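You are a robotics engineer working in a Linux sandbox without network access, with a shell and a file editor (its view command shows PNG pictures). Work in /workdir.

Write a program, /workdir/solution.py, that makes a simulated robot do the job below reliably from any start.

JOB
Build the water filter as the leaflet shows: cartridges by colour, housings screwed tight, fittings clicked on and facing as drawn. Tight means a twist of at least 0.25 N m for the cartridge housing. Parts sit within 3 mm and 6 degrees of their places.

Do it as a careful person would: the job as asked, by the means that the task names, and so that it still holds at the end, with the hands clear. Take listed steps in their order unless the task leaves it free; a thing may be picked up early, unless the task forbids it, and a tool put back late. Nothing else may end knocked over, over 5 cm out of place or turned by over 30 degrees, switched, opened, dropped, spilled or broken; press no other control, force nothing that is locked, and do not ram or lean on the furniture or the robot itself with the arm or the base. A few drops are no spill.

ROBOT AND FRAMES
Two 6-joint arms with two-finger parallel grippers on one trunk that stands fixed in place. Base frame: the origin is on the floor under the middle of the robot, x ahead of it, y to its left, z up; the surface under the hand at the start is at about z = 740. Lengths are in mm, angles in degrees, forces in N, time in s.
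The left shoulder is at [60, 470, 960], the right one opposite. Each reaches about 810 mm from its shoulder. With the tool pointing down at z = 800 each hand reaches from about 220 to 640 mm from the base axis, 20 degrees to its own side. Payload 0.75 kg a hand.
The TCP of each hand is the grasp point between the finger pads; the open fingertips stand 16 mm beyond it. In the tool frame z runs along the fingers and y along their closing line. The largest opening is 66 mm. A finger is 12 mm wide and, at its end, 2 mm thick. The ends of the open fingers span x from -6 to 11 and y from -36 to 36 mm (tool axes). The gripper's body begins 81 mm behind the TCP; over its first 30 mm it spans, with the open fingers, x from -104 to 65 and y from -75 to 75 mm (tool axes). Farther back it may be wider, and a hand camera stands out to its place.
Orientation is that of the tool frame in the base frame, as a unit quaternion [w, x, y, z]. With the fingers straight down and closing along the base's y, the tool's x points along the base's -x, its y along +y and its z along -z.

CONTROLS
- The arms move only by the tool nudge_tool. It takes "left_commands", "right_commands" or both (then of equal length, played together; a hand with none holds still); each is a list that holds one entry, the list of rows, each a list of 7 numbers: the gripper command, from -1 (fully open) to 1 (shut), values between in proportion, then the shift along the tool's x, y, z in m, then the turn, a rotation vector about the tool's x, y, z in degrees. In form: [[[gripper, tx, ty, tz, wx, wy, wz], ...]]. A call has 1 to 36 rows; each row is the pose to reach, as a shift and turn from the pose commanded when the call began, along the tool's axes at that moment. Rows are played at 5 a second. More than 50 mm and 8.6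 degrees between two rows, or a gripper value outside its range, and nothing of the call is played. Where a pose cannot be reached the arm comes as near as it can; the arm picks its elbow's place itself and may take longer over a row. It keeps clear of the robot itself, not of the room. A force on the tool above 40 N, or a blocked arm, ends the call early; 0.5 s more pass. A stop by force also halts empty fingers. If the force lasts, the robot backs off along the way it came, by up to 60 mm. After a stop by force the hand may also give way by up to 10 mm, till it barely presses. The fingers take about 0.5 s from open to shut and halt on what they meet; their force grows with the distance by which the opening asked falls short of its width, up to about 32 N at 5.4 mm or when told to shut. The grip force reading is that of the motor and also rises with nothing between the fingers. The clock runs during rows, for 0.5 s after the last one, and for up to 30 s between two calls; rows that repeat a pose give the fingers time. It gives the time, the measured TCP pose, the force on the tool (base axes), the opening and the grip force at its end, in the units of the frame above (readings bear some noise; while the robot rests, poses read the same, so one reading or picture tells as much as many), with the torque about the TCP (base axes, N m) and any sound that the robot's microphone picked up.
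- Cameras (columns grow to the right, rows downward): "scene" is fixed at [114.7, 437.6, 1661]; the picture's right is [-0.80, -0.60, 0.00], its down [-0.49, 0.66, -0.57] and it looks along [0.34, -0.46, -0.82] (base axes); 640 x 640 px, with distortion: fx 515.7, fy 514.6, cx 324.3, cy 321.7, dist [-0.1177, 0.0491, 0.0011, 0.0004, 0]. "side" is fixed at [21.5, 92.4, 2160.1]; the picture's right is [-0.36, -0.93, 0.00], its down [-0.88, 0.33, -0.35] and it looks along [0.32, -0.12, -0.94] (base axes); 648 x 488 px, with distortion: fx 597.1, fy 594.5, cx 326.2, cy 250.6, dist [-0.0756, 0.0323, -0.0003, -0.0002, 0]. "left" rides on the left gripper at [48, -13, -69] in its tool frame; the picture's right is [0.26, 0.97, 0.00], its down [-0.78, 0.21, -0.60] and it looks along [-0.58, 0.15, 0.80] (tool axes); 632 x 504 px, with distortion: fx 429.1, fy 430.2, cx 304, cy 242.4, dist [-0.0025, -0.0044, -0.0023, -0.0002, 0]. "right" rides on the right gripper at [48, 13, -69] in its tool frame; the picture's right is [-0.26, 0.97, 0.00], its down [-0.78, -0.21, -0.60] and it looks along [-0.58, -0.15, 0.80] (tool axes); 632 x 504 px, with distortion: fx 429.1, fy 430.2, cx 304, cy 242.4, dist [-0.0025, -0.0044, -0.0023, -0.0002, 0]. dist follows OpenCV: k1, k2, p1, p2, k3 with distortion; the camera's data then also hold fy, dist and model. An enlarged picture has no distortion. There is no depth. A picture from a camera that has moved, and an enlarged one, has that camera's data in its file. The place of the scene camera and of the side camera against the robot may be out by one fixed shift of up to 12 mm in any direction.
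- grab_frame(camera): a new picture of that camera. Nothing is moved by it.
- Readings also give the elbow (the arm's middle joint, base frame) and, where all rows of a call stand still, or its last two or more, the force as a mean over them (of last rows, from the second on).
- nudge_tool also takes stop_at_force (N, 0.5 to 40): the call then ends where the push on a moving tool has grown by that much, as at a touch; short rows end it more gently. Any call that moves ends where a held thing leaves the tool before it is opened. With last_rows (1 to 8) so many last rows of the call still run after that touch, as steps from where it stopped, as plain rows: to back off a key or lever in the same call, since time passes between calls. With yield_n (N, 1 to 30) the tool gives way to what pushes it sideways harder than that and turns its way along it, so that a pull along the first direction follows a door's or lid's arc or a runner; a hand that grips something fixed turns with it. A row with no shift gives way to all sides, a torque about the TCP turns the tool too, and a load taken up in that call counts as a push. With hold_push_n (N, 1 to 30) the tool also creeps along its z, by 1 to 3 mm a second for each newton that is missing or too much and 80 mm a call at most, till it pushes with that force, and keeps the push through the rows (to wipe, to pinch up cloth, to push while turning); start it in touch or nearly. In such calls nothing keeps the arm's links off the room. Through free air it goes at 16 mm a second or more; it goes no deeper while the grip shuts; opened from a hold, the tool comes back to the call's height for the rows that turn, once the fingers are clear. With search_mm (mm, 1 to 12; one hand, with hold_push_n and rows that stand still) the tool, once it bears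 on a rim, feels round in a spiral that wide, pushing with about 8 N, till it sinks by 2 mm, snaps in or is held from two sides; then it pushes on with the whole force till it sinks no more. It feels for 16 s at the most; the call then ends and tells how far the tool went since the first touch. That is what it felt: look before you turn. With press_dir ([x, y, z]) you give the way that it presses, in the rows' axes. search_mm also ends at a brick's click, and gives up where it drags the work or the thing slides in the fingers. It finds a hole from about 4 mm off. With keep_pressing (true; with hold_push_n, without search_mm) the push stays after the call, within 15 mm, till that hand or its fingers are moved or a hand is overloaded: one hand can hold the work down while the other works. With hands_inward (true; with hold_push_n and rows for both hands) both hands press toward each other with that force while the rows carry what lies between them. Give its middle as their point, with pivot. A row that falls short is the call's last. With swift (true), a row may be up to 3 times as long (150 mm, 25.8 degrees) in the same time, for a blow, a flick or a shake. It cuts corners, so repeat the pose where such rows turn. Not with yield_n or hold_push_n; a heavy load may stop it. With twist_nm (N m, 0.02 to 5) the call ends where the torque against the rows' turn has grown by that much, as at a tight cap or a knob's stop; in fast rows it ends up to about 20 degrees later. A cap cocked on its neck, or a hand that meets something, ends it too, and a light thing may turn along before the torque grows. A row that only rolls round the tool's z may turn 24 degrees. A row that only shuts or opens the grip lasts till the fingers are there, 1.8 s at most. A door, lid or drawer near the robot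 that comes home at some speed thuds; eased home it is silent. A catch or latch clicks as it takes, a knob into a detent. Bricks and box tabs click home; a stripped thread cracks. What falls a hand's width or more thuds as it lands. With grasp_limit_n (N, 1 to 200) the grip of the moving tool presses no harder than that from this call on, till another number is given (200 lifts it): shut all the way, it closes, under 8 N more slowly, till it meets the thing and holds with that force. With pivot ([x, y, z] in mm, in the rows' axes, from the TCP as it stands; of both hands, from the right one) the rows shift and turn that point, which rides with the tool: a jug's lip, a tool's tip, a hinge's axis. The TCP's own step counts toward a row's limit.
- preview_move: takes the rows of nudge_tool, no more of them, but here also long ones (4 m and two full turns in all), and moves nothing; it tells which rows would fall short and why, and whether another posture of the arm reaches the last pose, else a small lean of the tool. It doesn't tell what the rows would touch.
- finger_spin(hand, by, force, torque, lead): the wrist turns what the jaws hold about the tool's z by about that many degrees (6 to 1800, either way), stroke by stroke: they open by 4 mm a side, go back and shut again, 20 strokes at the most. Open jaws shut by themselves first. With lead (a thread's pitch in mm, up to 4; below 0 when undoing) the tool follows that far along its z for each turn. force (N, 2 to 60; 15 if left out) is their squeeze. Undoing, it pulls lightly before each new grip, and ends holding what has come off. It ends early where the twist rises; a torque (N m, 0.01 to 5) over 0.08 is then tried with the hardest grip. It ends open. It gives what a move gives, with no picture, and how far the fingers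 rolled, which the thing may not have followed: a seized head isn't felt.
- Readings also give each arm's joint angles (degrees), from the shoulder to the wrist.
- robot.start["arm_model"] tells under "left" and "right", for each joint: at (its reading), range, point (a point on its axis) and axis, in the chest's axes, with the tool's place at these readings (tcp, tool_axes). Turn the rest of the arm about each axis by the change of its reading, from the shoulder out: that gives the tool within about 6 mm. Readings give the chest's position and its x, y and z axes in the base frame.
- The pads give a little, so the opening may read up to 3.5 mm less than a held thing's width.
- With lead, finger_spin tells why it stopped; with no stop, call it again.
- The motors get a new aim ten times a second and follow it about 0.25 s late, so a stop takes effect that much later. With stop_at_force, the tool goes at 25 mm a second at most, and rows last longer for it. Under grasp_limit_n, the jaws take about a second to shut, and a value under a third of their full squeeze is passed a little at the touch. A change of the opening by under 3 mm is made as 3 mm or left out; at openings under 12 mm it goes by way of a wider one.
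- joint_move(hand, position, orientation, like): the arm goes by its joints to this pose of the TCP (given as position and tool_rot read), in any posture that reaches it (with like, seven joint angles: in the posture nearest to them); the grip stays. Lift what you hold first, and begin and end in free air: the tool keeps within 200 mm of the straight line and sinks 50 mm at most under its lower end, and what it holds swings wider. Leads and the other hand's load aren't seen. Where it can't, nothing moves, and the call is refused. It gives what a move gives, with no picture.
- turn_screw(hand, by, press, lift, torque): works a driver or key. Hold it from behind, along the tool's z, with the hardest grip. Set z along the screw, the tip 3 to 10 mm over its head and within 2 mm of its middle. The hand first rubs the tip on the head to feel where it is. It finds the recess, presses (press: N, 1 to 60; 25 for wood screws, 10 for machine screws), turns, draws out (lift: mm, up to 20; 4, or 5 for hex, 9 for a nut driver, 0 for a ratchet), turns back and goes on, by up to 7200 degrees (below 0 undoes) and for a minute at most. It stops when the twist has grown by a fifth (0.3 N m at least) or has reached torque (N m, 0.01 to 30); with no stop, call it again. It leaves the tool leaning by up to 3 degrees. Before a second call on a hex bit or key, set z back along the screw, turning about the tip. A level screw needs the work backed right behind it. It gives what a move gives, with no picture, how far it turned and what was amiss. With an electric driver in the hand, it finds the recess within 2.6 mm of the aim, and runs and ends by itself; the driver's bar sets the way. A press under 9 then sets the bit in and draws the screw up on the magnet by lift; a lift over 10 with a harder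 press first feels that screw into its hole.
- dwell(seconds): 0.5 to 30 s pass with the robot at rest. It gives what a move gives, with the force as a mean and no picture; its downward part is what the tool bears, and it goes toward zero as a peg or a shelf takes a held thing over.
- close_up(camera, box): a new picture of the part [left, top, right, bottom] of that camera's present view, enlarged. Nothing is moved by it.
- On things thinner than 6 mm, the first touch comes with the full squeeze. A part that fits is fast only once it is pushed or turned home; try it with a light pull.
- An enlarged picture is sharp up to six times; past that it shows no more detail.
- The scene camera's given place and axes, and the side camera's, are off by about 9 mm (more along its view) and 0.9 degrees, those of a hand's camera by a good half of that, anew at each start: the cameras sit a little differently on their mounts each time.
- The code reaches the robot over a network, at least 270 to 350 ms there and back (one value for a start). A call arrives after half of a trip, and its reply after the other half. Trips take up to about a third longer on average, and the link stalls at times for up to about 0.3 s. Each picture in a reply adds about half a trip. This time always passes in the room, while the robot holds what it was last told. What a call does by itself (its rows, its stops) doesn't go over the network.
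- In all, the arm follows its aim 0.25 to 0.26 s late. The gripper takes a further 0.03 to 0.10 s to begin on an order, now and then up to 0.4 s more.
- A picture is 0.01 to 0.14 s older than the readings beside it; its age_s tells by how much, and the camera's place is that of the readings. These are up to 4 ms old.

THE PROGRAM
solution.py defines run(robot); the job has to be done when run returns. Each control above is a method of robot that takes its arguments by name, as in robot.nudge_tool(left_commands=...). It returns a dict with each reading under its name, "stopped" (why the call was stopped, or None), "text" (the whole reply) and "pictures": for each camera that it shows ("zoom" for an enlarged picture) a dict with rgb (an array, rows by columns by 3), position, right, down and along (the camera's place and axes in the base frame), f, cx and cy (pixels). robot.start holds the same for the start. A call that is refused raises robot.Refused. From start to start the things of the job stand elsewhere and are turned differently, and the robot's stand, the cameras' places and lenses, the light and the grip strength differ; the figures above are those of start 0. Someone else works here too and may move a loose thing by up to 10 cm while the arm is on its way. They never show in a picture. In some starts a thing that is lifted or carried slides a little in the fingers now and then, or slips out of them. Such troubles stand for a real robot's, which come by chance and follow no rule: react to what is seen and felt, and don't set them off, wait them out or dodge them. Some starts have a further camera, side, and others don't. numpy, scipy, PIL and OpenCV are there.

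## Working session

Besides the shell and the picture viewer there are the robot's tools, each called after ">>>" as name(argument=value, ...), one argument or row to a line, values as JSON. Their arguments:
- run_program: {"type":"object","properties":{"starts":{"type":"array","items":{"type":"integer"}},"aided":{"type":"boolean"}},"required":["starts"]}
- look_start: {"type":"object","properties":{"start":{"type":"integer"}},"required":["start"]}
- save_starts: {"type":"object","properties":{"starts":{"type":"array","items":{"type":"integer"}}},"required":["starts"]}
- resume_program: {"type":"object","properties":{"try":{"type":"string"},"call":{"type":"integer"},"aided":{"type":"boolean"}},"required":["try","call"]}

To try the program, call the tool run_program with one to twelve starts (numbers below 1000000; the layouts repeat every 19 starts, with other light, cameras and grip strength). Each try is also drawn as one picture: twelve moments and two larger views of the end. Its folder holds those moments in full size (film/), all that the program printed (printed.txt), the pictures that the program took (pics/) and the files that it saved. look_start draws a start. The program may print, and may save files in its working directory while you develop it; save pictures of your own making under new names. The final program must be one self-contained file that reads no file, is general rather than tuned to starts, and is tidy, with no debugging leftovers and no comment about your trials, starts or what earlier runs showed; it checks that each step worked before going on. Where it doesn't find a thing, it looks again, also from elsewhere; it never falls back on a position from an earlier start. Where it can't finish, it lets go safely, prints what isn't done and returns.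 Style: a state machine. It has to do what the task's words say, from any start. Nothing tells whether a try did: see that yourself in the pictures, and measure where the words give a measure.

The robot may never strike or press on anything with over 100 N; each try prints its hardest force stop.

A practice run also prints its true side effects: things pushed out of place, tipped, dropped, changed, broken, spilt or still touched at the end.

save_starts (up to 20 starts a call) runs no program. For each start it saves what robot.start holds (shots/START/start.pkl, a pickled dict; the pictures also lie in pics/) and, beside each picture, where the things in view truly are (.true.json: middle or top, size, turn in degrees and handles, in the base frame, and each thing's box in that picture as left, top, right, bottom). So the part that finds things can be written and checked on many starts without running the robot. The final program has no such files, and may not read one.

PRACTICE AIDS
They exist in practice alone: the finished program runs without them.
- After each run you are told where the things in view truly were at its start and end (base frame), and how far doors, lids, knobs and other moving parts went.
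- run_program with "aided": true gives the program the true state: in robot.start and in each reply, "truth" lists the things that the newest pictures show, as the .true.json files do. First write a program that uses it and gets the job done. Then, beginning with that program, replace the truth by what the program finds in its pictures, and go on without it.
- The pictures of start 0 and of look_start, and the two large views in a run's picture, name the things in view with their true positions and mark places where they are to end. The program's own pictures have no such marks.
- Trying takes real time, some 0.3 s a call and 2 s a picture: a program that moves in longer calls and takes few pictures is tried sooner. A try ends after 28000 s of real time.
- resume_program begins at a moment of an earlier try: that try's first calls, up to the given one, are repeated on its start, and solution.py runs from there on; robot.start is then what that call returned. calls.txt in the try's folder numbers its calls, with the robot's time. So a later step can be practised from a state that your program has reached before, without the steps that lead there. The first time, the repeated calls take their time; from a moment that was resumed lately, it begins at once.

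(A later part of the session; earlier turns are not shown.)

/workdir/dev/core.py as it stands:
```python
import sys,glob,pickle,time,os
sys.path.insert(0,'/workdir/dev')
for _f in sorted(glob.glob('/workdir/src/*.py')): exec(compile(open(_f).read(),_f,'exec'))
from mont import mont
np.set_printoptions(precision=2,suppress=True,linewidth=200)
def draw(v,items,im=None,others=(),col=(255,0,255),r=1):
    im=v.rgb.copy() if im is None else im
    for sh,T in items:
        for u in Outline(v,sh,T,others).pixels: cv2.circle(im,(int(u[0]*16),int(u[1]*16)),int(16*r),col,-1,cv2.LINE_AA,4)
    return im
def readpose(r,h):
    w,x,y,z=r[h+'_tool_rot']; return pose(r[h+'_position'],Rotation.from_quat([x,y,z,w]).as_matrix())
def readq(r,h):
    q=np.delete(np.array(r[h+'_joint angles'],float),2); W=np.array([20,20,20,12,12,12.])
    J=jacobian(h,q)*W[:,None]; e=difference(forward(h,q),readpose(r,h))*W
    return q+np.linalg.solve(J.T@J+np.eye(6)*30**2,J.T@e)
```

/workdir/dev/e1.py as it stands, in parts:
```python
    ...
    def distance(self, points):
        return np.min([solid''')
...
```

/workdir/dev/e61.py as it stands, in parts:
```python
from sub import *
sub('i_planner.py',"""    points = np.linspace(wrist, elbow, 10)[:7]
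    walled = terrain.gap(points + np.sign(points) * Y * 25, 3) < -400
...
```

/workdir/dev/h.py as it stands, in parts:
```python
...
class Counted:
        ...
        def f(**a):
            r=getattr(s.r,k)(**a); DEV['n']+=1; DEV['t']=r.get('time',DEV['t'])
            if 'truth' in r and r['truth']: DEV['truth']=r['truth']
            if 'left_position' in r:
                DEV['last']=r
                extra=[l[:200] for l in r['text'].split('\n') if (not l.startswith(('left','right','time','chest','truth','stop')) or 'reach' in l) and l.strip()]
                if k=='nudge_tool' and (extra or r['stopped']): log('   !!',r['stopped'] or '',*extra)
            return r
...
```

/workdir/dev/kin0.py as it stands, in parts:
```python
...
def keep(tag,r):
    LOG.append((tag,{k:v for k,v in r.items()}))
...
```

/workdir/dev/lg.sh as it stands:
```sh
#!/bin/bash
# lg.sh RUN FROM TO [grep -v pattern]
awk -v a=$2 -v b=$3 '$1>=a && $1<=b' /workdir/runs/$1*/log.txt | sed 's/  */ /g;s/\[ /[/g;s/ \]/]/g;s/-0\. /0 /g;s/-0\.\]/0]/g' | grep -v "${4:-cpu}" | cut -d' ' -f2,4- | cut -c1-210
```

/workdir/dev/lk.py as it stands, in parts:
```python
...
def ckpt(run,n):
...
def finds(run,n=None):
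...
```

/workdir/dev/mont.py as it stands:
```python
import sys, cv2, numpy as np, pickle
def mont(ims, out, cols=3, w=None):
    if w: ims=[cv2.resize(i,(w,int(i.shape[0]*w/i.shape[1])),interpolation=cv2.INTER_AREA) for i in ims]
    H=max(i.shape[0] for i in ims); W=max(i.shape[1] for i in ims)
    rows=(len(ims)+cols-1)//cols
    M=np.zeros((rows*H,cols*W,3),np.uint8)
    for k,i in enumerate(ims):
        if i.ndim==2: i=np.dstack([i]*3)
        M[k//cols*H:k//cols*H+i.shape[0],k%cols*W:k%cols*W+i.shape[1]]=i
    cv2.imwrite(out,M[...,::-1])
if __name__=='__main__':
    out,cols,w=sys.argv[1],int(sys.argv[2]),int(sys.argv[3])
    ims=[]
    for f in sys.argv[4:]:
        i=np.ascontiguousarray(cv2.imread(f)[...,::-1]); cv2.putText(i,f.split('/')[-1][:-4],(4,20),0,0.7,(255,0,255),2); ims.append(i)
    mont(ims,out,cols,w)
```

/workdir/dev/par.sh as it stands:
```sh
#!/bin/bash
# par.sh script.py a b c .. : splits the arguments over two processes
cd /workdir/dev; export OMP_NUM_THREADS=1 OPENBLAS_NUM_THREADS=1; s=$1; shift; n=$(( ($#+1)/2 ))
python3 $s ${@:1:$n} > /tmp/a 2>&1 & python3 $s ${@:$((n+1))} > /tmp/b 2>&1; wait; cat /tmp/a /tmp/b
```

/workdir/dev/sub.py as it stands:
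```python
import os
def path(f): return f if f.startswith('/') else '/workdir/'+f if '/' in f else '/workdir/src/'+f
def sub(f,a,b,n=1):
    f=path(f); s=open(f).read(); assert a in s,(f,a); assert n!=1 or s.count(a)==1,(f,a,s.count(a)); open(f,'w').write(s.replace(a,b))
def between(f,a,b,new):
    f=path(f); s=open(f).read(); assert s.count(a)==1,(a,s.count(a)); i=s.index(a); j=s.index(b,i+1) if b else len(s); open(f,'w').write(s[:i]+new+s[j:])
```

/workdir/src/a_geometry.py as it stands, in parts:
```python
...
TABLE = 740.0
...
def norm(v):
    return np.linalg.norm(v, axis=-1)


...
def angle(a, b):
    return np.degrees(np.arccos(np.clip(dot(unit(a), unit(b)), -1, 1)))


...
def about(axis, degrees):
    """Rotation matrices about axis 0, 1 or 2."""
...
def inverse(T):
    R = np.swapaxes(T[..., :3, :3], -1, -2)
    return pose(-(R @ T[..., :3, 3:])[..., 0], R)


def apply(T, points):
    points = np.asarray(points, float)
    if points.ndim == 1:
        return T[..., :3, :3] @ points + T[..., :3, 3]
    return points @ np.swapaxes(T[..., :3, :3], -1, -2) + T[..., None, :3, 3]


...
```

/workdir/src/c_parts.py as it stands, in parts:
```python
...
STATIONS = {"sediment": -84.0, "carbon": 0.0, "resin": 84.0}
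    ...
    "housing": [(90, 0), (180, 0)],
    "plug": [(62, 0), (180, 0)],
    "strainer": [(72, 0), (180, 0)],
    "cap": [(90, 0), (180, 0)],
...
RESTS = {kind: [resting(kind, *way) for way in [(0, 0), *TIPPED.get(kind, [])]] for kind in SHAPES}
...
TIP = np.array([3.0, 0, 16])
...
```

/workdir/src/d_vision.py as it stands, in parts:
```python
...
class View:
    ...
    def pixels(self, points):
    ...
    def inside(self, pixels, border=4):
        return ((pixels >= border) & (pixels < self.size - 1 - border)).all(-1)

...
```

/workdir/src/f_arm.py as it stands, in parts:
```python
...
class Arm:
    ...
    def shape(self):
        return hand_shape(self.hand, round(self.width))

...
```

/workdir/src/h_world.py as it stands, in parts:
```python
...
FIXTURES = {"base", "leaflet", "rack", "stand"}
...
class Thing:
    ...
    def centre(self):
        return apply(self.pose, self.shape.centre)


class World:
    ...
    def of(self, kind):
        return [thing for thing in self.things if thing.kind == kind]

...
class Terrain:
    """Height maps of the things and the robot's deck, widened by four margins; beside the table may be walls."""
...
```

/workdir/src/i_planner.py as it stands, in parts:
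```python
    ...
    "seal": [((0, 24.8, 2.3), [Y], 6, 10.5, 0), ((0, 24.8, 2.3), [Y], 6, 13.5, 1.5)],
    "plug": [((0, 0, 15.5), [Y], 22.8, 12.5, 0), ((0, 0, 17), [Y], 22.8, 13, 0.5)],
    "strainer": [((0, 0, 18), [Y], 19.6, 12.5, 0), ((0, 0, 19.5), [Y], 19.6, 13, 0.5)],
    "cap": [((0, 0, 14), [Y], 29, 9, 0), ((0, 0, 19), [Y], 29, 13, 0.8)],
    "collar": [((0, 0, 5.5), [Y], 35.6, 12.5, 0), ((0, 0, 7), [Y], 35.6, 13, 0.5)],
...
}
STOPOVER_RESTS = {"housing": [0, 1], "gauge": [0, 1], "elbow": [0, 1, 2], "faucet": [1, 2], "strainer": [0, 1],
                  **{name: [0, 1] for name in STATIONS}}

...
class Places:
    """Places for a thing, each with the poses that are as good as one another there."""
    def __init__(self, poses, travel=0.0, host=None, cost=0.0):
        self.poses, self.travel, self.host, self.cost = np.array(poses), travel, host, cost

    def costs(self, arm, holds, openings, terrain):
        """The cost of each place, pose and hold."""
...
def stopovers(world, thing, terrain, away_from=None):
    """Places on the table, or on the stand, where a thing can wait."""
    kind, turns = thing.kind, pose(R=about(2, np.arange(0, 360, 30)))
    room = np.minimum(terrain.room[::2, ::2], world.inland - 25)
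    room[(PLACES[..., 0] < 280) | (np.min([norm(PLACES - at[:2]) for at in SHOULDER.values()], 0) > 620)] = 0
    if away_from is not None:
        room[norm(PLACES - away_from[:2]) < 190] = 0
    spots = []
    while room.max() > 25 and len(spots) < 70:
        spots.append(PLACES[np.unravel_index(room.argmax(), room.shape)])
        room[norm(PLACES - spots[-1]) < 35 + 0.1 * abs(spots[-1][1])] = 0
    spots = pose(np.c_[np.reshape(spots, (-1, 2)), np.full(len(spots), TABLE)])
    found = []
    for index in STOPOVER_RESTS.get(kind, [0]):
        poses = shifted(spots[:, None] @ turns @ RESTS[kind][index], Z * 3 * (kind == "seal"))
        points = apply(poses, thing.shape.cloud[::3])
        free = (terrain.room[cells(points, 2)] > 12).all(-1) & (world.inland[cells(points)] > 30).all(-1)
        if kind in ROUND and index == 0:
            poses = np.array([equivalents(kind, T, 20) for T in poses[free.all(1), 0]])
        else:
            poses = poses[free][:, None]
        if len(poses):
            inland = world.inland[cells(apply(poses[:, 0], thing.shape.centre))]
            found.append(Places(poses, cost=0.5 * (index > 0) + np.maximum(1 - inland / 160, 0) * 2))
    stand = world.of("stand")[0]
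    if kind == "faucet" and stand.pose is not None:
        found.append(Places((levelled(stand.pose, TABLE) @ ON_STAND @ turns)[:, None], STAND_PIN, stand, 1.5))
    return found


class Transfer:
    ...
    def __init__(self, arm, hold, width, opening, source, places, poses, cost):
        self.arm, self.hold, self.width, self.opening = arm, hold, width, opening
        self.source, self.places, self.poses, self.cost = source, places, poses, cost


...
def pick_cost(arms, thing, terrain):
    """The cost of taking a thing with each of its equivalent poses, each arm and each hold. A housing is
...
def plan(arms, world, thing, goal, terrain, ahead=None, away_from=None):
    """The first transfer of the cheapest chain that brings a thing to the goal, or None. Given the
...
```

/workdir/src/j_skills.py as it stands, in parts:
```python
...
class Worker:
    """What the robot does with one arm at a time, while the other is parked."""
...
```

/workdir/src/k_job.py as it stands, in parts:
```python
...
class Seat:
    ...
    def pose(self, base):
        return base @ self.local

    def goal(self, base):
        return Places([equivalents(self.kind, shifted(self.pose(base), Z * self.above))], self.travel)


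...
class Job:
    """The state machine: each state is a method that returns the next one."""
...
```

```bash
cd /workdir/dev && cat > e62.py <<'E'
from sub import *
sub('c_parts.py','"plug": [(62, 0), (180, 0)],','"plug": [(90, 0), (62, 0), (180, 0)],')
sub('i_planner.py','''    "plug": [((0, 0, 15.5), [Y], 22.8, 12.5, 0), ((0, 0, 17), [Y], 22.8, 13, 0.5)],
    "strainer": [((0, 0, 18), [Y], 19.6, 12.5, 0), ((0, 0, 19.5), [Y], 19.6, 13, 0.5)],
''','''    "plug": [((0, 0, 15.5), [Y], 22.8, 12.5, 0), ((0, 0, 17), [Y], 22.8, 13, 0.5), ((0, 0, 12.5), [Y], 22.8, 12.5, 1)],
    "strainer": [((0, 0, 18), [Y], 19.6, 12.5, 0), ((0, 0, 19.5), [Y], 19.6, 13, 0.5), ((0, 0, 15.5), [Y], 19.6, 12.5, 1),
                 ((0, 0, 6.5), [Y], 11.6, 12.5, 1)],
''')
sub('i_planner.py','''STOPOVER_RESTS = {"housing": [0, 1], "gauge": [0, 1], "elbow": [0, 1, 2], "faucet": [1, 2], "strainer": [0, 1],
                  **{name: [0, 1] for name in STATIONS}}''','''STOPOVER_RESTS = {"elbow": [0, 1, 2], "faucet": [1, 2], "seal": [0], "collar": [0]}''')
sub('i_planner.py','STOPOVER_RESTS.get(kind, [0])','STOPOVER_RESTS.get(kind, [0, 1])')
E
python3 e62.py; cat > t42.py <<'E'
from dry import *
def at(run,c):
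    arms,W,seats=ckpt(run,c)
    w=Worker.__new__(Worker); w.rig=NS(clicked=False,arms=arms); w.world=W; w.arms=list(arms.values()); w.arm=w.arms[0]; w.load=None
    old=Worker; g=Job.__init__.__globals__; g['Worker']=lambda r:w
    job=Job(None); g['Worker']=old; job.seats=seats; return job
def chain_for(job,th,n=5):
    W=job.world; seat=[s for s in job.waiting if s.kind==th.kind][0]; goal=seat.goal(W.base.pose); out=[]
    for k in range(n):
        t=plan(job.worker.arms,W,th,goal,Terrain(W,th))
        if not t: return out+['NONE']
        cost=Places([t.poses],t.places.travel).costs(t.arm,t.hold[None],np.array([t.opening]),Terrain(W,th,t.places.host))[0,:,0]
        T=t.poses[cost.argmin()]; l0=angle((t.source@t.hold)[:3,2],-Z); l1=angle((T@t.hold)[:3,2],-Z)
        out.append(f"{t.arm.hand[0]} z{apply(t.hold,TIP*.7)[2]:.0f} lean {l0:.0f}/{l1:.0f} -> {T[:2,3].round()} tilt {angle(T[:3,2],Z):.0f} c{t.cost:.1f}")
        th.pose,th.travel=T,t.places.travel
        if t.places is goal: return out
    return out+['LOOP']
if __name__=='__main__':
  for run,c,kind,near in (('051_start63',531,'plug',(699,243)),('051_start64',706,'plug',(402,215)),('051_start65',493,'strainer',(348,33)),('051_start67',362,'housing',(812,-429)),('051_start69',251,'gauge',(808,-590))):
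    job=at(run,c); W=job.world; th=min((t for t in W.of(kind) if t.pose is not None),key=lambda t:norm(t.centre[:2]-near)); t0=time.time()
    print(run,kind,th.centre.round(),th.pose[:3,2].round(2),'pick',pick_cost(job.worker.arms,th,Terrain(W,th)).min().round(1),'alone',pick_cost(job.worker.arms,th,Terrain(W,*W.things)).min().round(1),W.of('leaflet')[0].pose[:3,3].round())
    print('   ',chain_for(job,th),round(time.time()-t0))
E
python3 t42.py; grep -n "def leaflet_shape" -A12 ../src/c_parts.py; grep -n "JOINT_RANGE =\|JOINT_LIMITS =" -A1 ../src/*.py
```

```text
051_start63 plug [699. 243. 750.] [ 0.98 -0.13  0.14] pick 0.8 alone 0.8 [641. -88. 741.]
    ['l z14 lean 33/25 -> [376. 279.] tilt 90 c7.5', 'l z16 lean 35/55 -> [480. -99.] tilt 0 c2.2'] 9
051_start64 plug [402. 215. 750.] [ 0. -0. -1.] pick 0.0 alone 0.0 [ 706. -120.  743.]
    ['l z15 lean 45/45 -> [380.  74.] tilt 90 c9.4', 'r z16 lean 35/55 -> [ 493. -280.] tilt 0 c2.2'] 10
051_start65 strainer [348.  33. 750.] [ 0. -0. -1.] pick 0.0 alone 0.0 [695. -36. 743.]
    ['NONE'] 10
051_start67 housing [ 812. -429.  768.] [ 0.39 -0.92 -0.  ] pick inf alone inf [ 691. -146.  742.]
    ['NONE'] 0
051_start69 gauge [ 808. -590.  750.] [-0.66 -0.74 -0.09] pick inf alone inf [ 751. -157.  744.]
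    ['NONE'] 1
73:def leaflet_shape():
74-    card = [(0, 210, 0), (0, -210, 0), (150, -210, 268), (150, 210, 268)]
75-    shape = Shape(12.0).patch(card, "white")
76-    shape.solids.append(Hull(card + [(193, y, 0) for y in (210, -210)]))
77-    return shape.finish()
78-
79-
80-def rack_shape():
81-    shape = Shape(5.0).block((-70, 70), (-105, 105), (0, 16), "any")
82-    for y in (-75, -25, 25, 75):
83-        shape.lathe([(9, 16.1), (6.7, 16.1), (6.7, 14)], "any", pose([-45, y, 0]), [1])
84-        shape.mark([(-45, y, 16)], "dark")
85-    for y in (-68, 0, 68):
../src/a_geometry.py:132:JOINT_RANGE = np.array([[-115, 115], [-80, 69.8], [30, 152], [-160, 160], [6, 123], [-171, 171]])
../src/a_geometry.py:133:JOINT_LIMITS = JOINT_RANGE + np.outer([3, 0, 3.5, 3, 2.5, 3], [-1, 1])
../src/a_geometry.py-134-
```

```bash
cd /workdir/dev && cat > t43.py <<'E'
from t42 import *
job=at('051_start65',493); W=job.world; keep={t:t.pose for t in W.things}
for kind in sys.argv[1:]:
  for rest in range(len(RESTS[kind])):
    for place,yaw in (((348,33),0),((420,-330),100),((620,420),200)):
        for t in W.things: t.pose=keep[t] if t.kind in FIXTURES or t.seat else None
        th=W.of(kind)[-1]; th.seat=None; th.travel=0; th.pose=pose([*place,TABLE],about(2,yaw))@RESTS[kind][rest]
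        for s in job.seats:
            if s.kind==kind: s.thing=None
        if kind in ('plug','housing','seal',*STATIONS):
            for t in W.of('housing'): t.pose=t.pose if t is th else None
        if rest: print(kind,rest,place,chain_for(job,th),flush=True)
E
./par.sh t43.py strainer cap
```

```text
strainer 1 (348, 33) ['l z18 lean 12/60 -> [519. 147.] tilt 0 c2.3']
strainer 1 (420, -330) ['r z20 lean 43/30 -> [372.  48.] tilt 0 c5.9', 'l z19 lean 5/5 -> [519. 147.] tilt 0 c0.4']
strainer 1 (620, 420) ['l z18 lean 27/45 -> [519. 147.] tilt 0 c1.5']
strainer 2 (348, 33) ['NONE']
strainer 2 (420, -330) ['NONE']
strainer 2 (620, 420) ['NONE']
cap 1 (348, 33) ['l z13 lean 0/0 -> [379. 106.] tilt 90 c5.9', 'r z12 lean 35/55 -> [ 455. -156.] tilt 0 c1.8']
cap 1 (420, -330) ['r z12 lean 36/55 -> [ 455. -156.] tilt 0 c3.2']
cap 1 (620, 420) ['l z19 lean 25/65 -> [ 455. -156.] tilt 0 c5.2']
cap 2 (348, 33) ['r z15 lean 50/40 -> [ 526. -487.] tilt 90 c8.0', 'r z12 lean 35/55 -> [ 455. -156.] tilt 0 c1.8']
cap 2 (420, -330) ['r z15 lean 45/45 -> [ 526. -487.] tilt 90 c8.6', 'r z12 lean 35/55 -> [ 455. -156.] tilt 0 c1.8']
cap 2 (620, 420) ['l z15 lean 45/45 -> [372. -96.] tilt 90 c8.6', 'r z12 lean 35/55 -> [ 455. -156.] tilt 0 c1.8']
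```

```bash
cd /workdir/dev && cat > e63.py <<'E'
from sub import *
sub('c_parts.py','"strainer": [(72, 0), (180, 0)],','"strainer": [(72, 0), (90, 0), (180, 0)],')
sub('i_planner.py','STOPOVER_RESTS = {"elbow": [0, 1, 2], ','STOPOVER_RESTS = {"elbow": [0, 1, 2], "strainer": [0, 1, 2], ')
sub('i_planner.py',''', ((0, 0, 15.5), [Y], 19.6, 12.5, 1),
                 ((0, 0, 6.5), [Y], 11.6, 12.5, 1)],''',', ((0, 0, 15.5), [Y], 19.6, 12.5, 1)],')
E
python3 e63.py; cat > t44.py <<'E'
from lk import *
from mont import mont
views,W,args=finds(sys.argv[1],int(sys.argv[2])); c=np.array([float(sys.argv[3]),float(sys.argv[4]),750])
vs=[v for v in views if v.inside(v.pixels(c),10)]; print(len(views),len(vs),W.of('leaflet')[0].pose[:3,3])
mont([v.rgb for v in vs[:12]],'/workdir/v/a.png',4,400)
E
python3 t44.py 051_start72 940 760 -380; python3 t43.py strainer
```

```text
28 8 [ 739.72 -137.86  743.03]
strainer 1 (348, 33) ['l z18 lean 12/60 -> [519. 147.] tilt 0 c2.3']
strainer 1 (420, -330) ['r z20 lean 43/30 -> [372.  48.] tilt 0 c5.9', 'l z19 lean 5/5 -> [519. 147.] tilt 0 c0.4']
strainer 1 (620, 420) ['l z18 lean 27/45 -> [519. 147.] tilt 0 c1.5']
strainer 2 (348, 33) ['l z17 lean 10/8 -> [431. 475.] tilt 72 c5.6', 'l z20 lean 42/30 -> [519. 147.] tilt 0 c1.5']
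strainer 2 (420, -330) ['r z19 lean 14/8 -> [ 381. -113.] tilt 72 c7.0', 'l z19 lean 37/35 -> [519. 147.] tilt 0 c1.6']
strainer 2 (620, 420) ['l z18 lean 30/60 -> [519. 147.] tilt 0 c2.3']
strainer 3 (348, 33) ['l z18 lean 45/45 -> [446. 490.] tilt 90 c9.4', 'l z18 lean 35/55 -> [519. 147.] tilt 0 c2.2']
strainer 3 (420, -330) ['r z18 lean 45/45 -> [352. -15.] tilt 90 c9.9', 'l z18 lean 35/55 -> [519. 147.] tilt 0 c2.2']
strainer 3 (620, 420) ['l z18 lean 45/45 -> [446. 490.] tilt 90 c9.4', 'l z18 lean 35/55 -> [519. 147.] tilt 0 c2.2']
```

View /workdir/v/a.png

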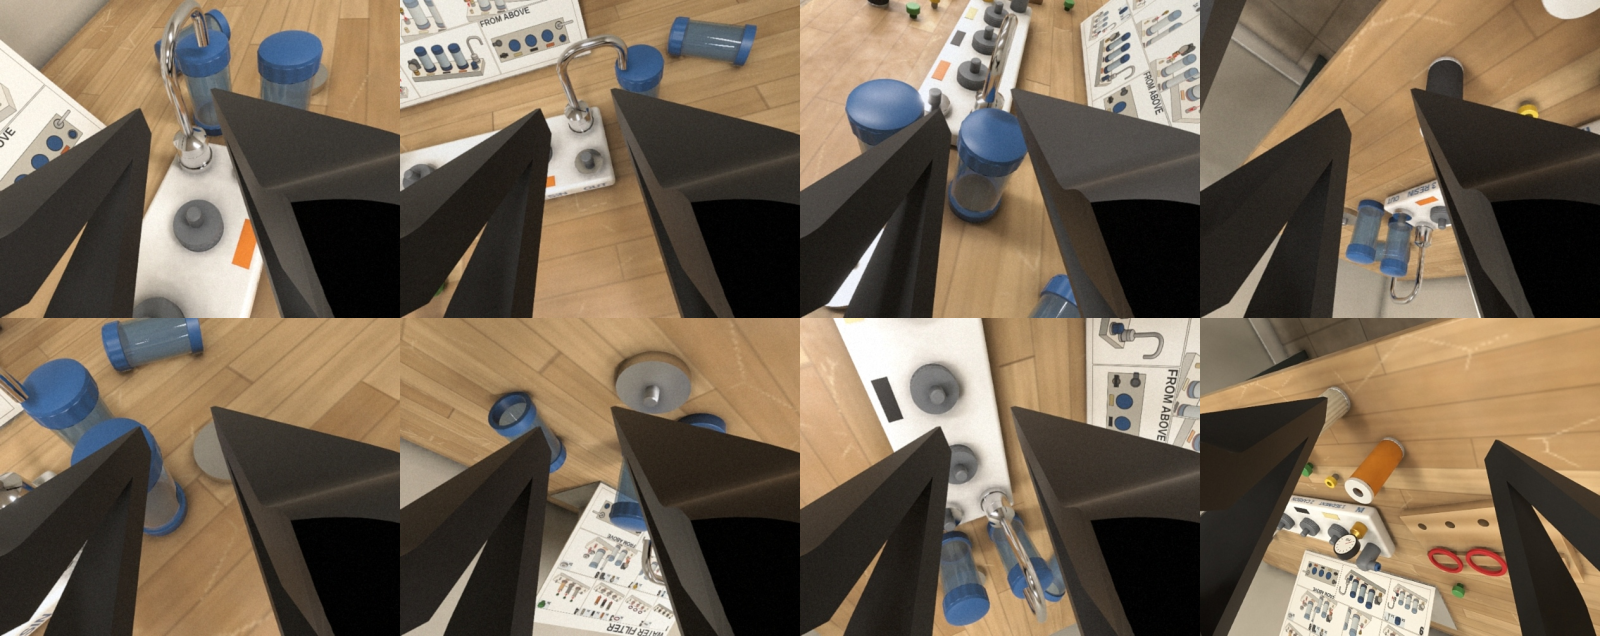

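```bash
cd /workdir && dev/lg.sh 051_start70 389 480 "cpu\|jaws" | head -48
```

```text
389 locate q0.84 s0.64 [1.1 2.4 0.1 0.3 -0.1 0.] moved
389 check faucet False q0.00 s0.00 [0. 0. 0. 0. 0. 0.]
389 find [('faucet', [472.0, -421.0, 751.0])]
389 TRANSFER faucet right from [472. -421. 751.] tilt 97 at 53 lean 30 w 10.8 -> STAND [419. -327. 750.] tilt 0 lean 70 cost 12.3
392 observe faucet q0.60 s0.41 n11 [-1. 0.3 2.9 -5.3 -1. -0.5]
397 load faucet q0.52/0.52 s0.49 [-0.1 -0.3 -1.4 1. -0.5 0.7] w 9.9
399 load faucet q0.54/0.56 s0.89 [0.4 0.3 0.1 -0.2 0. 0.3] w 9.9
399 host stand q0.72 s0.87 n1 [0 -0.9 -0.1 -0.1 0 0]
399 rel [1.3 1.1 40.2 -0.3 -0.3 0.3]
400 bring [0. 0. 20.3] miss [0. -0.3 0.5 -0.2 0.1 0.] n 1
401 load faucet q0.50/0.53 s0.89 [1.2 -3.1 0. -1.8 -0.6 -3.] w 9.9
401 host stand q0.70 s0.80 n1 [-0.1 -0.9 -0.1 -0.1 0 0.]
401 rel [1.3 -3.4 20.8 -2. -0.5 -3.]
402 bring [0. 0. 17.8] miss [0.7 -0.6 -1.1 -0.1 -0.1 -0.1] n 1
403 lower 11.2 F0.0 [1.4 2.6 14.6 0.5 0.1 -0.5] F [-6.9 1.2 8.3] w 9.9
405 load faucet q0.50/0.56 s0.90 [-0.1 2.7 0. 2.2 -0.2 0.8] w 9.9
405 host stand q0.73 s0.75 n1 [0 -0.9 -0.1 -0.1 0 0]
405 rel [-1.6 2.7 19.7 2.1 0 1.]
406 bring [0. 0. 17.8] miss [-1.4 -0.2 -1.5 0.2 0. 0] n 1
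407 lower 10.8 F0.0 [1.6 1.2 14.6 0.4 -0.3 0.] F [-8. -0.1 7.9] w 9.9
409 load faucet q0.57/0.61 s0.88 [0.9 -0.3 -0.5 0.9 -1.1 -1.9] w 9.9
409 host stand q0.74 s0.77 n1 [0. -0.9 -0.1 -0.1 0. 0.]
409 rel [0.4 0.2 21. 1.1 -0.9 -1.8]
410 bring [0. 0. 17.8] miss [-0.5 0.6 0.7 0.1 0 0.] n 1
411 lower 13.0 F0.0 [0.9 -0.2 14.8 0.2 -0.1 -0.1] F [-5.6 1.3 3.1] w 9.9
412 lower 7.5 F0.0 [1.6 1.6 14.4 0.3 -0.1 -0.1] F [-8.4 -1.4 11.7] w 9.9
413 !! stopped in row 6 (right hand): the held thing left the tool; the commanded pose is now the measured one the right tool went since the first touch: [0.4, -8.2, -7.8]
413 SEEK [0.4 -8.1 -7.5]
414 lower 1.3 F0.0 [0.9 1.6 0.8 0.2 -0.1 -0.2] F [-5.5 0.3 3.] w 0.0
415 lower -2.0 F0.0 [0.4 1.1 -3. 0.2 0. -0.1] F [-5.1 0.5 2.4] w 0.0
426 PIN faucet q0.30 s3.31 [-1.7 2.7 1.9 -3. 2.9 94.3]
426 MISHAP set_down the faucet is not on its pin
426 RECOVER
432 locate q0.90 s1.14 [-1.2 -2. -0.1 0 0.1 -0.1] moved
432 SEARCH
```

```bash
cd /workdir/runs/051_start70 && ls p039* p040* && python3 ../../dev/mont.py ../../v/a.png 3 530 p0392obs* p0397look* p0399look* p0401look* p0405look* p0409look*
```

```text
p0392obs_faucet.jpg
p0397look_faucet.jpg
p0399look_faucet.jpg
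p0401look_faucet.jpg
p0405look_faucet.jpg
p0409look_faucet.jpg
```

View /workdir/v/a.png

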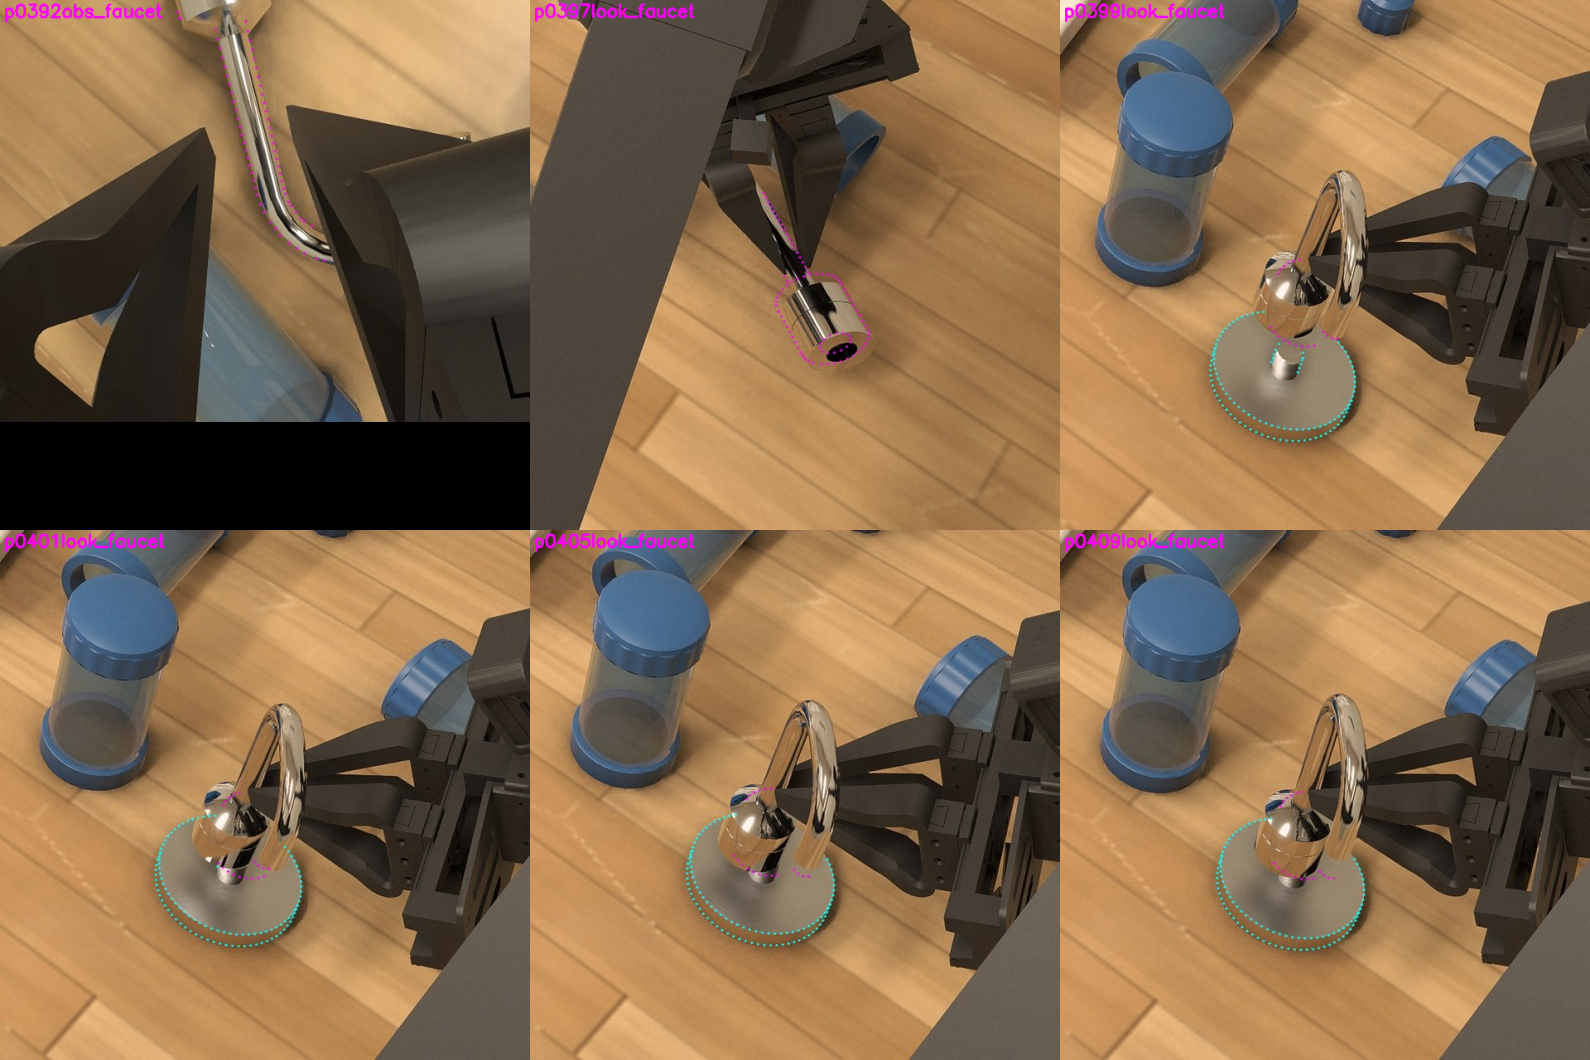

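```bash
cd /workdir && for r in runs/04[3469]_* runs/05[01]_*; do [ -f $r/log.txt ] && sed 's/  */ /g;s/\[ /[/g' $r/log.txt | awk -v r=$(basename $r) '/TRANSFER/{f=($0~/TRANSFER faucet/ && $0!~/tilt [0-9] at/); if(f){if(line)print line; line=r" "$1; n=0}} f&&/observe faucet/{sub(/.*observe faucet/,""); line=line $0} f&&/load faucet/&&n<2{n++; line=line" "$5} f&&/lower/{l++} f&&/PIN/{line=line" lowers "l" "$5; l=0} END{if(line)print line}'; done | cut -c1-150; sed -n '/^def fit_pose/,/^def best/p' src/d_vision.py
```

```text
043_start24 826 q0.54 s0.37 n11 [4.7 -1.8 9.9 8.4 13.4 -2.6]
043_start34 1052 q0.61 s0.42 n11 [-0.9 0.6 0.5 0.6 -0.2 0.9] q0.48/0.64 q0.48/0.70 lowers 4 q0.79
043_start37 978 q0.62 s0.66 n11 [-0.3 -0.6 5.7 -7.7 6.4 1.6]
043_start37 982 q0.64 s0.42 n11 [-2. -0.6 -2.2 2.3 -1.7 -0.5] q0.61/0.62 q0.49/0.52 lowers 4 q0.73
043_start46 909 q0.60 s0.45 n11 [-0.1 1.1 -2.1 1.6 -3.3 -0.4] q0.75/0.76 q0.46/0.70 lowers 4 q0.73
044_start19 965 q0.60 s0.41 n11 [-0.4 -1.5 -0.7 1.6 -2.9 0.3] q0.53/0.63 q0.57/0.67 lowers 4 q0.73
044_start21 851 q0.63 s0.47 n11 [-0.3 -2. -1.4 -0.3 3.7 0.2] q0.37/0.53 q0.55/0.75 lowers 6 q0.77
046_start42 260 q0.55 s0.47 n11 [-0.5 -1.2 -0.4 1.6 -1.6 -0.8] q0.73/0.80 q0.50/0.66 lowers 5 q0.74
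046_start44 1152 q0.62 s0.39 n11 [0. 2.1 -1. -2.6 0.6 -0.7] q0.63/0.76 q0.53/0.68 lowers 4 q0.76
046_start45 933 q0.64 s0.39 n11 [0.3 -0.8 0.7 0.8 0.9 -0.2] q0.72/0.76 q0.78/0.79 lowers 6 q0.79
046_start54 920 q0.65 s0.43 n11 [-0.4 -1.8 -2.1 -4.2 -3.9 2. ] q0.39/0.70 q0.34/0.57 lowers 5 q0.74
049_start48 1019 q0.68 s0.38 n11 [-0.9 1.8 -0.3 -1.2 -0.3 0.3] q0.81/0.84 q0.83/0.84 lowers 4 q0.77
049_start51 943 q0.64 s0.44 n11 [3.6 3.9 2.4 1.6 0.2 -2. ] q0.46/0.66
049_start51 972 q0.69 s0.40 n11 [0.6 3.5 6.5 -5.8 -10.6 1.9]
049_start51 975 q0.64 s0.39 n11 [-1. -1. -0.6 -1.1 -0.6 -0.4] q0.36/0.56 q0.45/0.56 lowers 5 q0.72
049_start55 915 q0.70 s0.71 n11 [-0.8 1.5 0.3 -2.7 -1.6 1.1] q0.59/0.71 q0.49/0.65 lowers 4 q0.75
049_start66 977 q0.57 s0.45 n11 [-1.5 3.2 5.9 3.9 1.7 0.5] q0.73/0.77 q0.65/0.70 lowers 4 q0.78
050_start58 882 q0.72 s0.72 n1 [0.2 0.8 -0.6 -0.8 -0.2 1. ] q0.56/0.60 q0.66/0.72 lowers 5 q0.79
050_start59 876 q0.69 s0.41 n11 [-0.8 -2.3 -0.6 -1.5 6.2 0.5] q0.59/0.62 q0.82 lowers 5 q0.74
050_start60 862 q0.67 s0.67 n11 [0.1 -0.6 4.8 9.3 4. -0.3]
050_start60 865 q0.70 s0.68 n11 [1.5 0.8 -0.3 -1.3 2.9 -1. ] q0.54/0.58 q0.71/0.75 lowers 4 q0.77
050_start61 915 q0.66 s0.49 n11 [-0.8 -0.2 -0.2 0.5 0.3 -0.1] q0.54/0.70 q0.43/0.51 lowers 4 q0.77
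050_start62 706 q0.59 s0.32 n11 [0.7 -1.8 -1.7 1.4 3. -0.3] q0.61/0.66 q0.58/0.64 q0.54 s0.31 n11 [0.7 -0.9 -2.9 2.2 4.5 -0.5]
050_start62 917 q0.68 s0.40 n11 [-0.3 6.2 13.8 0.3 10.5 -2. ]
050_start62 922 q0.67 s0.40 n11 [-2.2 -1.8 -8.9 -3.8 -10.8 2.7]
050_start62 925 q0.65 s0.39 n11 [0.9 0.3 -0.7 -1.5 1.1 -1. ] q0.65/0.74 q0.76/0.76 lowers 6 q0.80
050_start68 890 q0.66 s0.69 n11 [-2.2 -3.4 0.9 -0.9 2.6 2.5] q0.66/0.79 q0.81/0.84 q0.70 s0.67 n1 [-0.1 1.1 -0.7 0. 0.3 -0.2]
050_start68 907 q0.57 s0.51 n11 [-0.8 1.5 6.1 -13.1 12.5 -0.6]
050_start68 911 q0.58 s0.58 n11 [2.4 -3.7 -0.9 -1.4 2.5 -1.1] q0.50/0.61 q0.63/0.63 lowers 6 q0.77
051_start69 419 q0.60 s0.41 n11 [0.5 -1.9 0.2 5.2 0.3 -2.1] q0.49/0.76 q0.72/0.73 lowers 4 q0.74
051_start70 361 q0.64 s0.42 n11 [-2.3 1.1 2.9 -5.4 -1. -2.9] q0.34/0.49 q0.08/0.15
051_start70 389 q0.60 s0.41 n11 [-1. 0.3 2.9 -5.3 -1. -0.5] q0.52/0.52 q0.54/0.56 lowers 6 q0.30
051_start70 494 q0.69 s0.41 n11 [0.5 1.3 -0.6 -5. -1.7 -2.6] q0.85 q0.54/0.66 lowers 6 q0.75
051_start72 758 q0.61 s0.40 n11 [-2. 1.3 3. 0.8 1.9 -0.3] q0.53/0.70 q0.53/0.72 lowers 11 q0.74
def fit_pose(views, shape, T, stiffness, others=(), reach=4.0, anchor=None, rounds=8, pivot=None):
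    """Moves a shape onto the edges in the views; stiffness ties it, about a pivot, to the anchor pose.
    The outline may also swell a little, so that its size is not taken for its distance."""
    anchor, pivot = T if anchor is None else anchor, shape.centre if pivot is None else pivot
    stiffness = np.diag(np.r_[stiffness, 16] + 1e-3)
    fit = Fit(T)
    for share in np.minimum(np.geomspace(1.4, 0.15, rounds), 1):
        centre = apply(T, pivot)
        rows, whole = [], 0
        for view in views:
            outline = Outline(view, shape, T, others)
            whole += outline.whole
            if len(outline):
                scale = view.scale(apply(T, shape.centre))
                span = int(np.clip(reach * share * scale, 3, 30))
                fine = max(1.0, 0.3 * scale)
                sizes = np.tile([scale, max(span / 4, 0.8 * fine), fine], (len(outline), 1))
                rows.append(np.c_[outline.gradient(centre), sizes, *outline.measure(span, int(2.5 + 0.6 * scale))])
        if sum(map(len, rows)) < 10:
            return Fit(T)
        rows = np.vstack(rows)
        J, (spread, fine, offset, contrast, colour) = rows[:, :7], rows[:, 7:].T
        pull = stiffness @ np.r_[difference(T, anchor, pivot), 0]
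        step = np.zeros(7)
        for _ in range(4):
            weight = np.minimum(contrast / 20, 1) * (0.3 + 0.7 * colour) / 4 / (spread ** 2 + (offset - J @ step) ** 2)
            information = J.T @ (J * weight[:, None])
            step = np.linalg.solve(information + stiffness, J.T @ (weight * offset) + pull)
        T = moved(T, step[:6], centre)
        agree = (abs(offset - J @ step) < 1.2 * fine) & (contrast > 6)
        fit = Fit(T, (agree * (0.4 + 0.6 * colour)).mean(), len(rows) / whole, information[:6, :6])
    return fit


def best(fits):
```

```bash
cd /workdir/dev && cat > t45.py <<'E'
from lk import *
for d in sorted(glob.glob('/workdir/runs/04[69]_*')+glob.glob('/workdir/runs/05[01]_*')):
    run=d.split('/')[-1]; c=sorted(int(f[-8:-4]) for f in glob.glob(d+'/c0*.pkl'))[0]
    arms,W,_=ckpt(run,c); f=W.of('faucet')[0]
    if f.pose is None: print(run,None); continue
    R=min(RESTS['faucet'][1:],key=lambda R:angle(R[2,:3],f.pose[2,:3]))
    P=apply(f.pose,f.shape.cloud); L=f.shape.cloud
    print(run,int(run.split('start')[1])%19,'tilt err %.1f'%angle(R[2,:3],f.pose[2,:3]),'dz %.1f'%(f.centre[2]-TABLE-apply(R,f.shape.centre)[2]),'body bottom %.1f'%(P[L[:,2]<25,2].min()-TABLE),'covers',[t.kind for t in W.things if t is not f and t.pose is not None and t.kind!='leaflet' and t.shape.distance(apply(inverse(t.pose),P)).min()<3])
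E
python3 t45.py
```

```text
046_start42 4 tilt err 0.4 dz 3.4 body bottom 4.6 covers []
046_start44 6 tilt err 0.7 dz 1.3 body bottom 1.8 covers []
046_start45 7 tilt err 5.3 dz 5.4 body bottom 10.4 covers ['collar']
046_start54 16 tilt err 0.3 dz -0.2 body bottom 0.4 covers []
049_start48 10 tilt err 1.0 dz 0.6 body bottom 0.5 covers []
049_start49 11 tilt err 0.7 dz -0.4 body bottom -0.1 covers []
049_start50 12 tilt err 1.4 dz 1.8 body bottom 1.7 covers ['stand']
049_start51 13 tilt err 1.3 dz 0.2 body bottom 0.7 covers []
049_start55 17 tilt err 8.5 dz 2.5 body bottom 0.1 covers ['stand']
049_start66 9 tilt err 4.3 dz 1.6 body bottom -1.5 covers ['stand']
050_start58 1 tilt err 2.1 dz -0.8 body bottom 1.8 covers []
050_start59 2 tilt err 0.5 dz 0.5 body bottom 1.3 covers []
050_start60 3 tilt err 0.4 dz 0.0 body bottom 0.7 covers []
050_start61 4 tilt err 0.7 dz 1.1 body bottom 1.3 covers []
050_start62 5 tilt err 21.7 dz 8.8 body bottom 1.1 covers ['gauge']
050_start68 11 tilt err 0.5 dz -0.3 body bottom 0.1 covers []
051_start63 6 tilt err 0.5 dz 1.7 body bottom 2.7 covers []
051_start64 7 tilt err 5.5 dz 5.7 body bottom 10.8 covers ['collar']
051_start65 8 tilt err 12.6 dz 5.4 body bottom 1.0 covers ['stand']
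051_start67 10 tilt err 1.7 dz 0.1 body bottom -0.7 covers []
051_start69 12 tilt err 1.3 dz 1.5 body bottom 1.8 covers ['stand']
051_start70 13 tilt err 1.6 dz 0.6 body bottom 1.2 covers []
051_start71 14 tilt err 0.3 dz 1.5 body bottom 2.5 covers ['stand']
051_start72 15 tilt err 0.2 dz 1.2 body bottom 2.0 covers []
```

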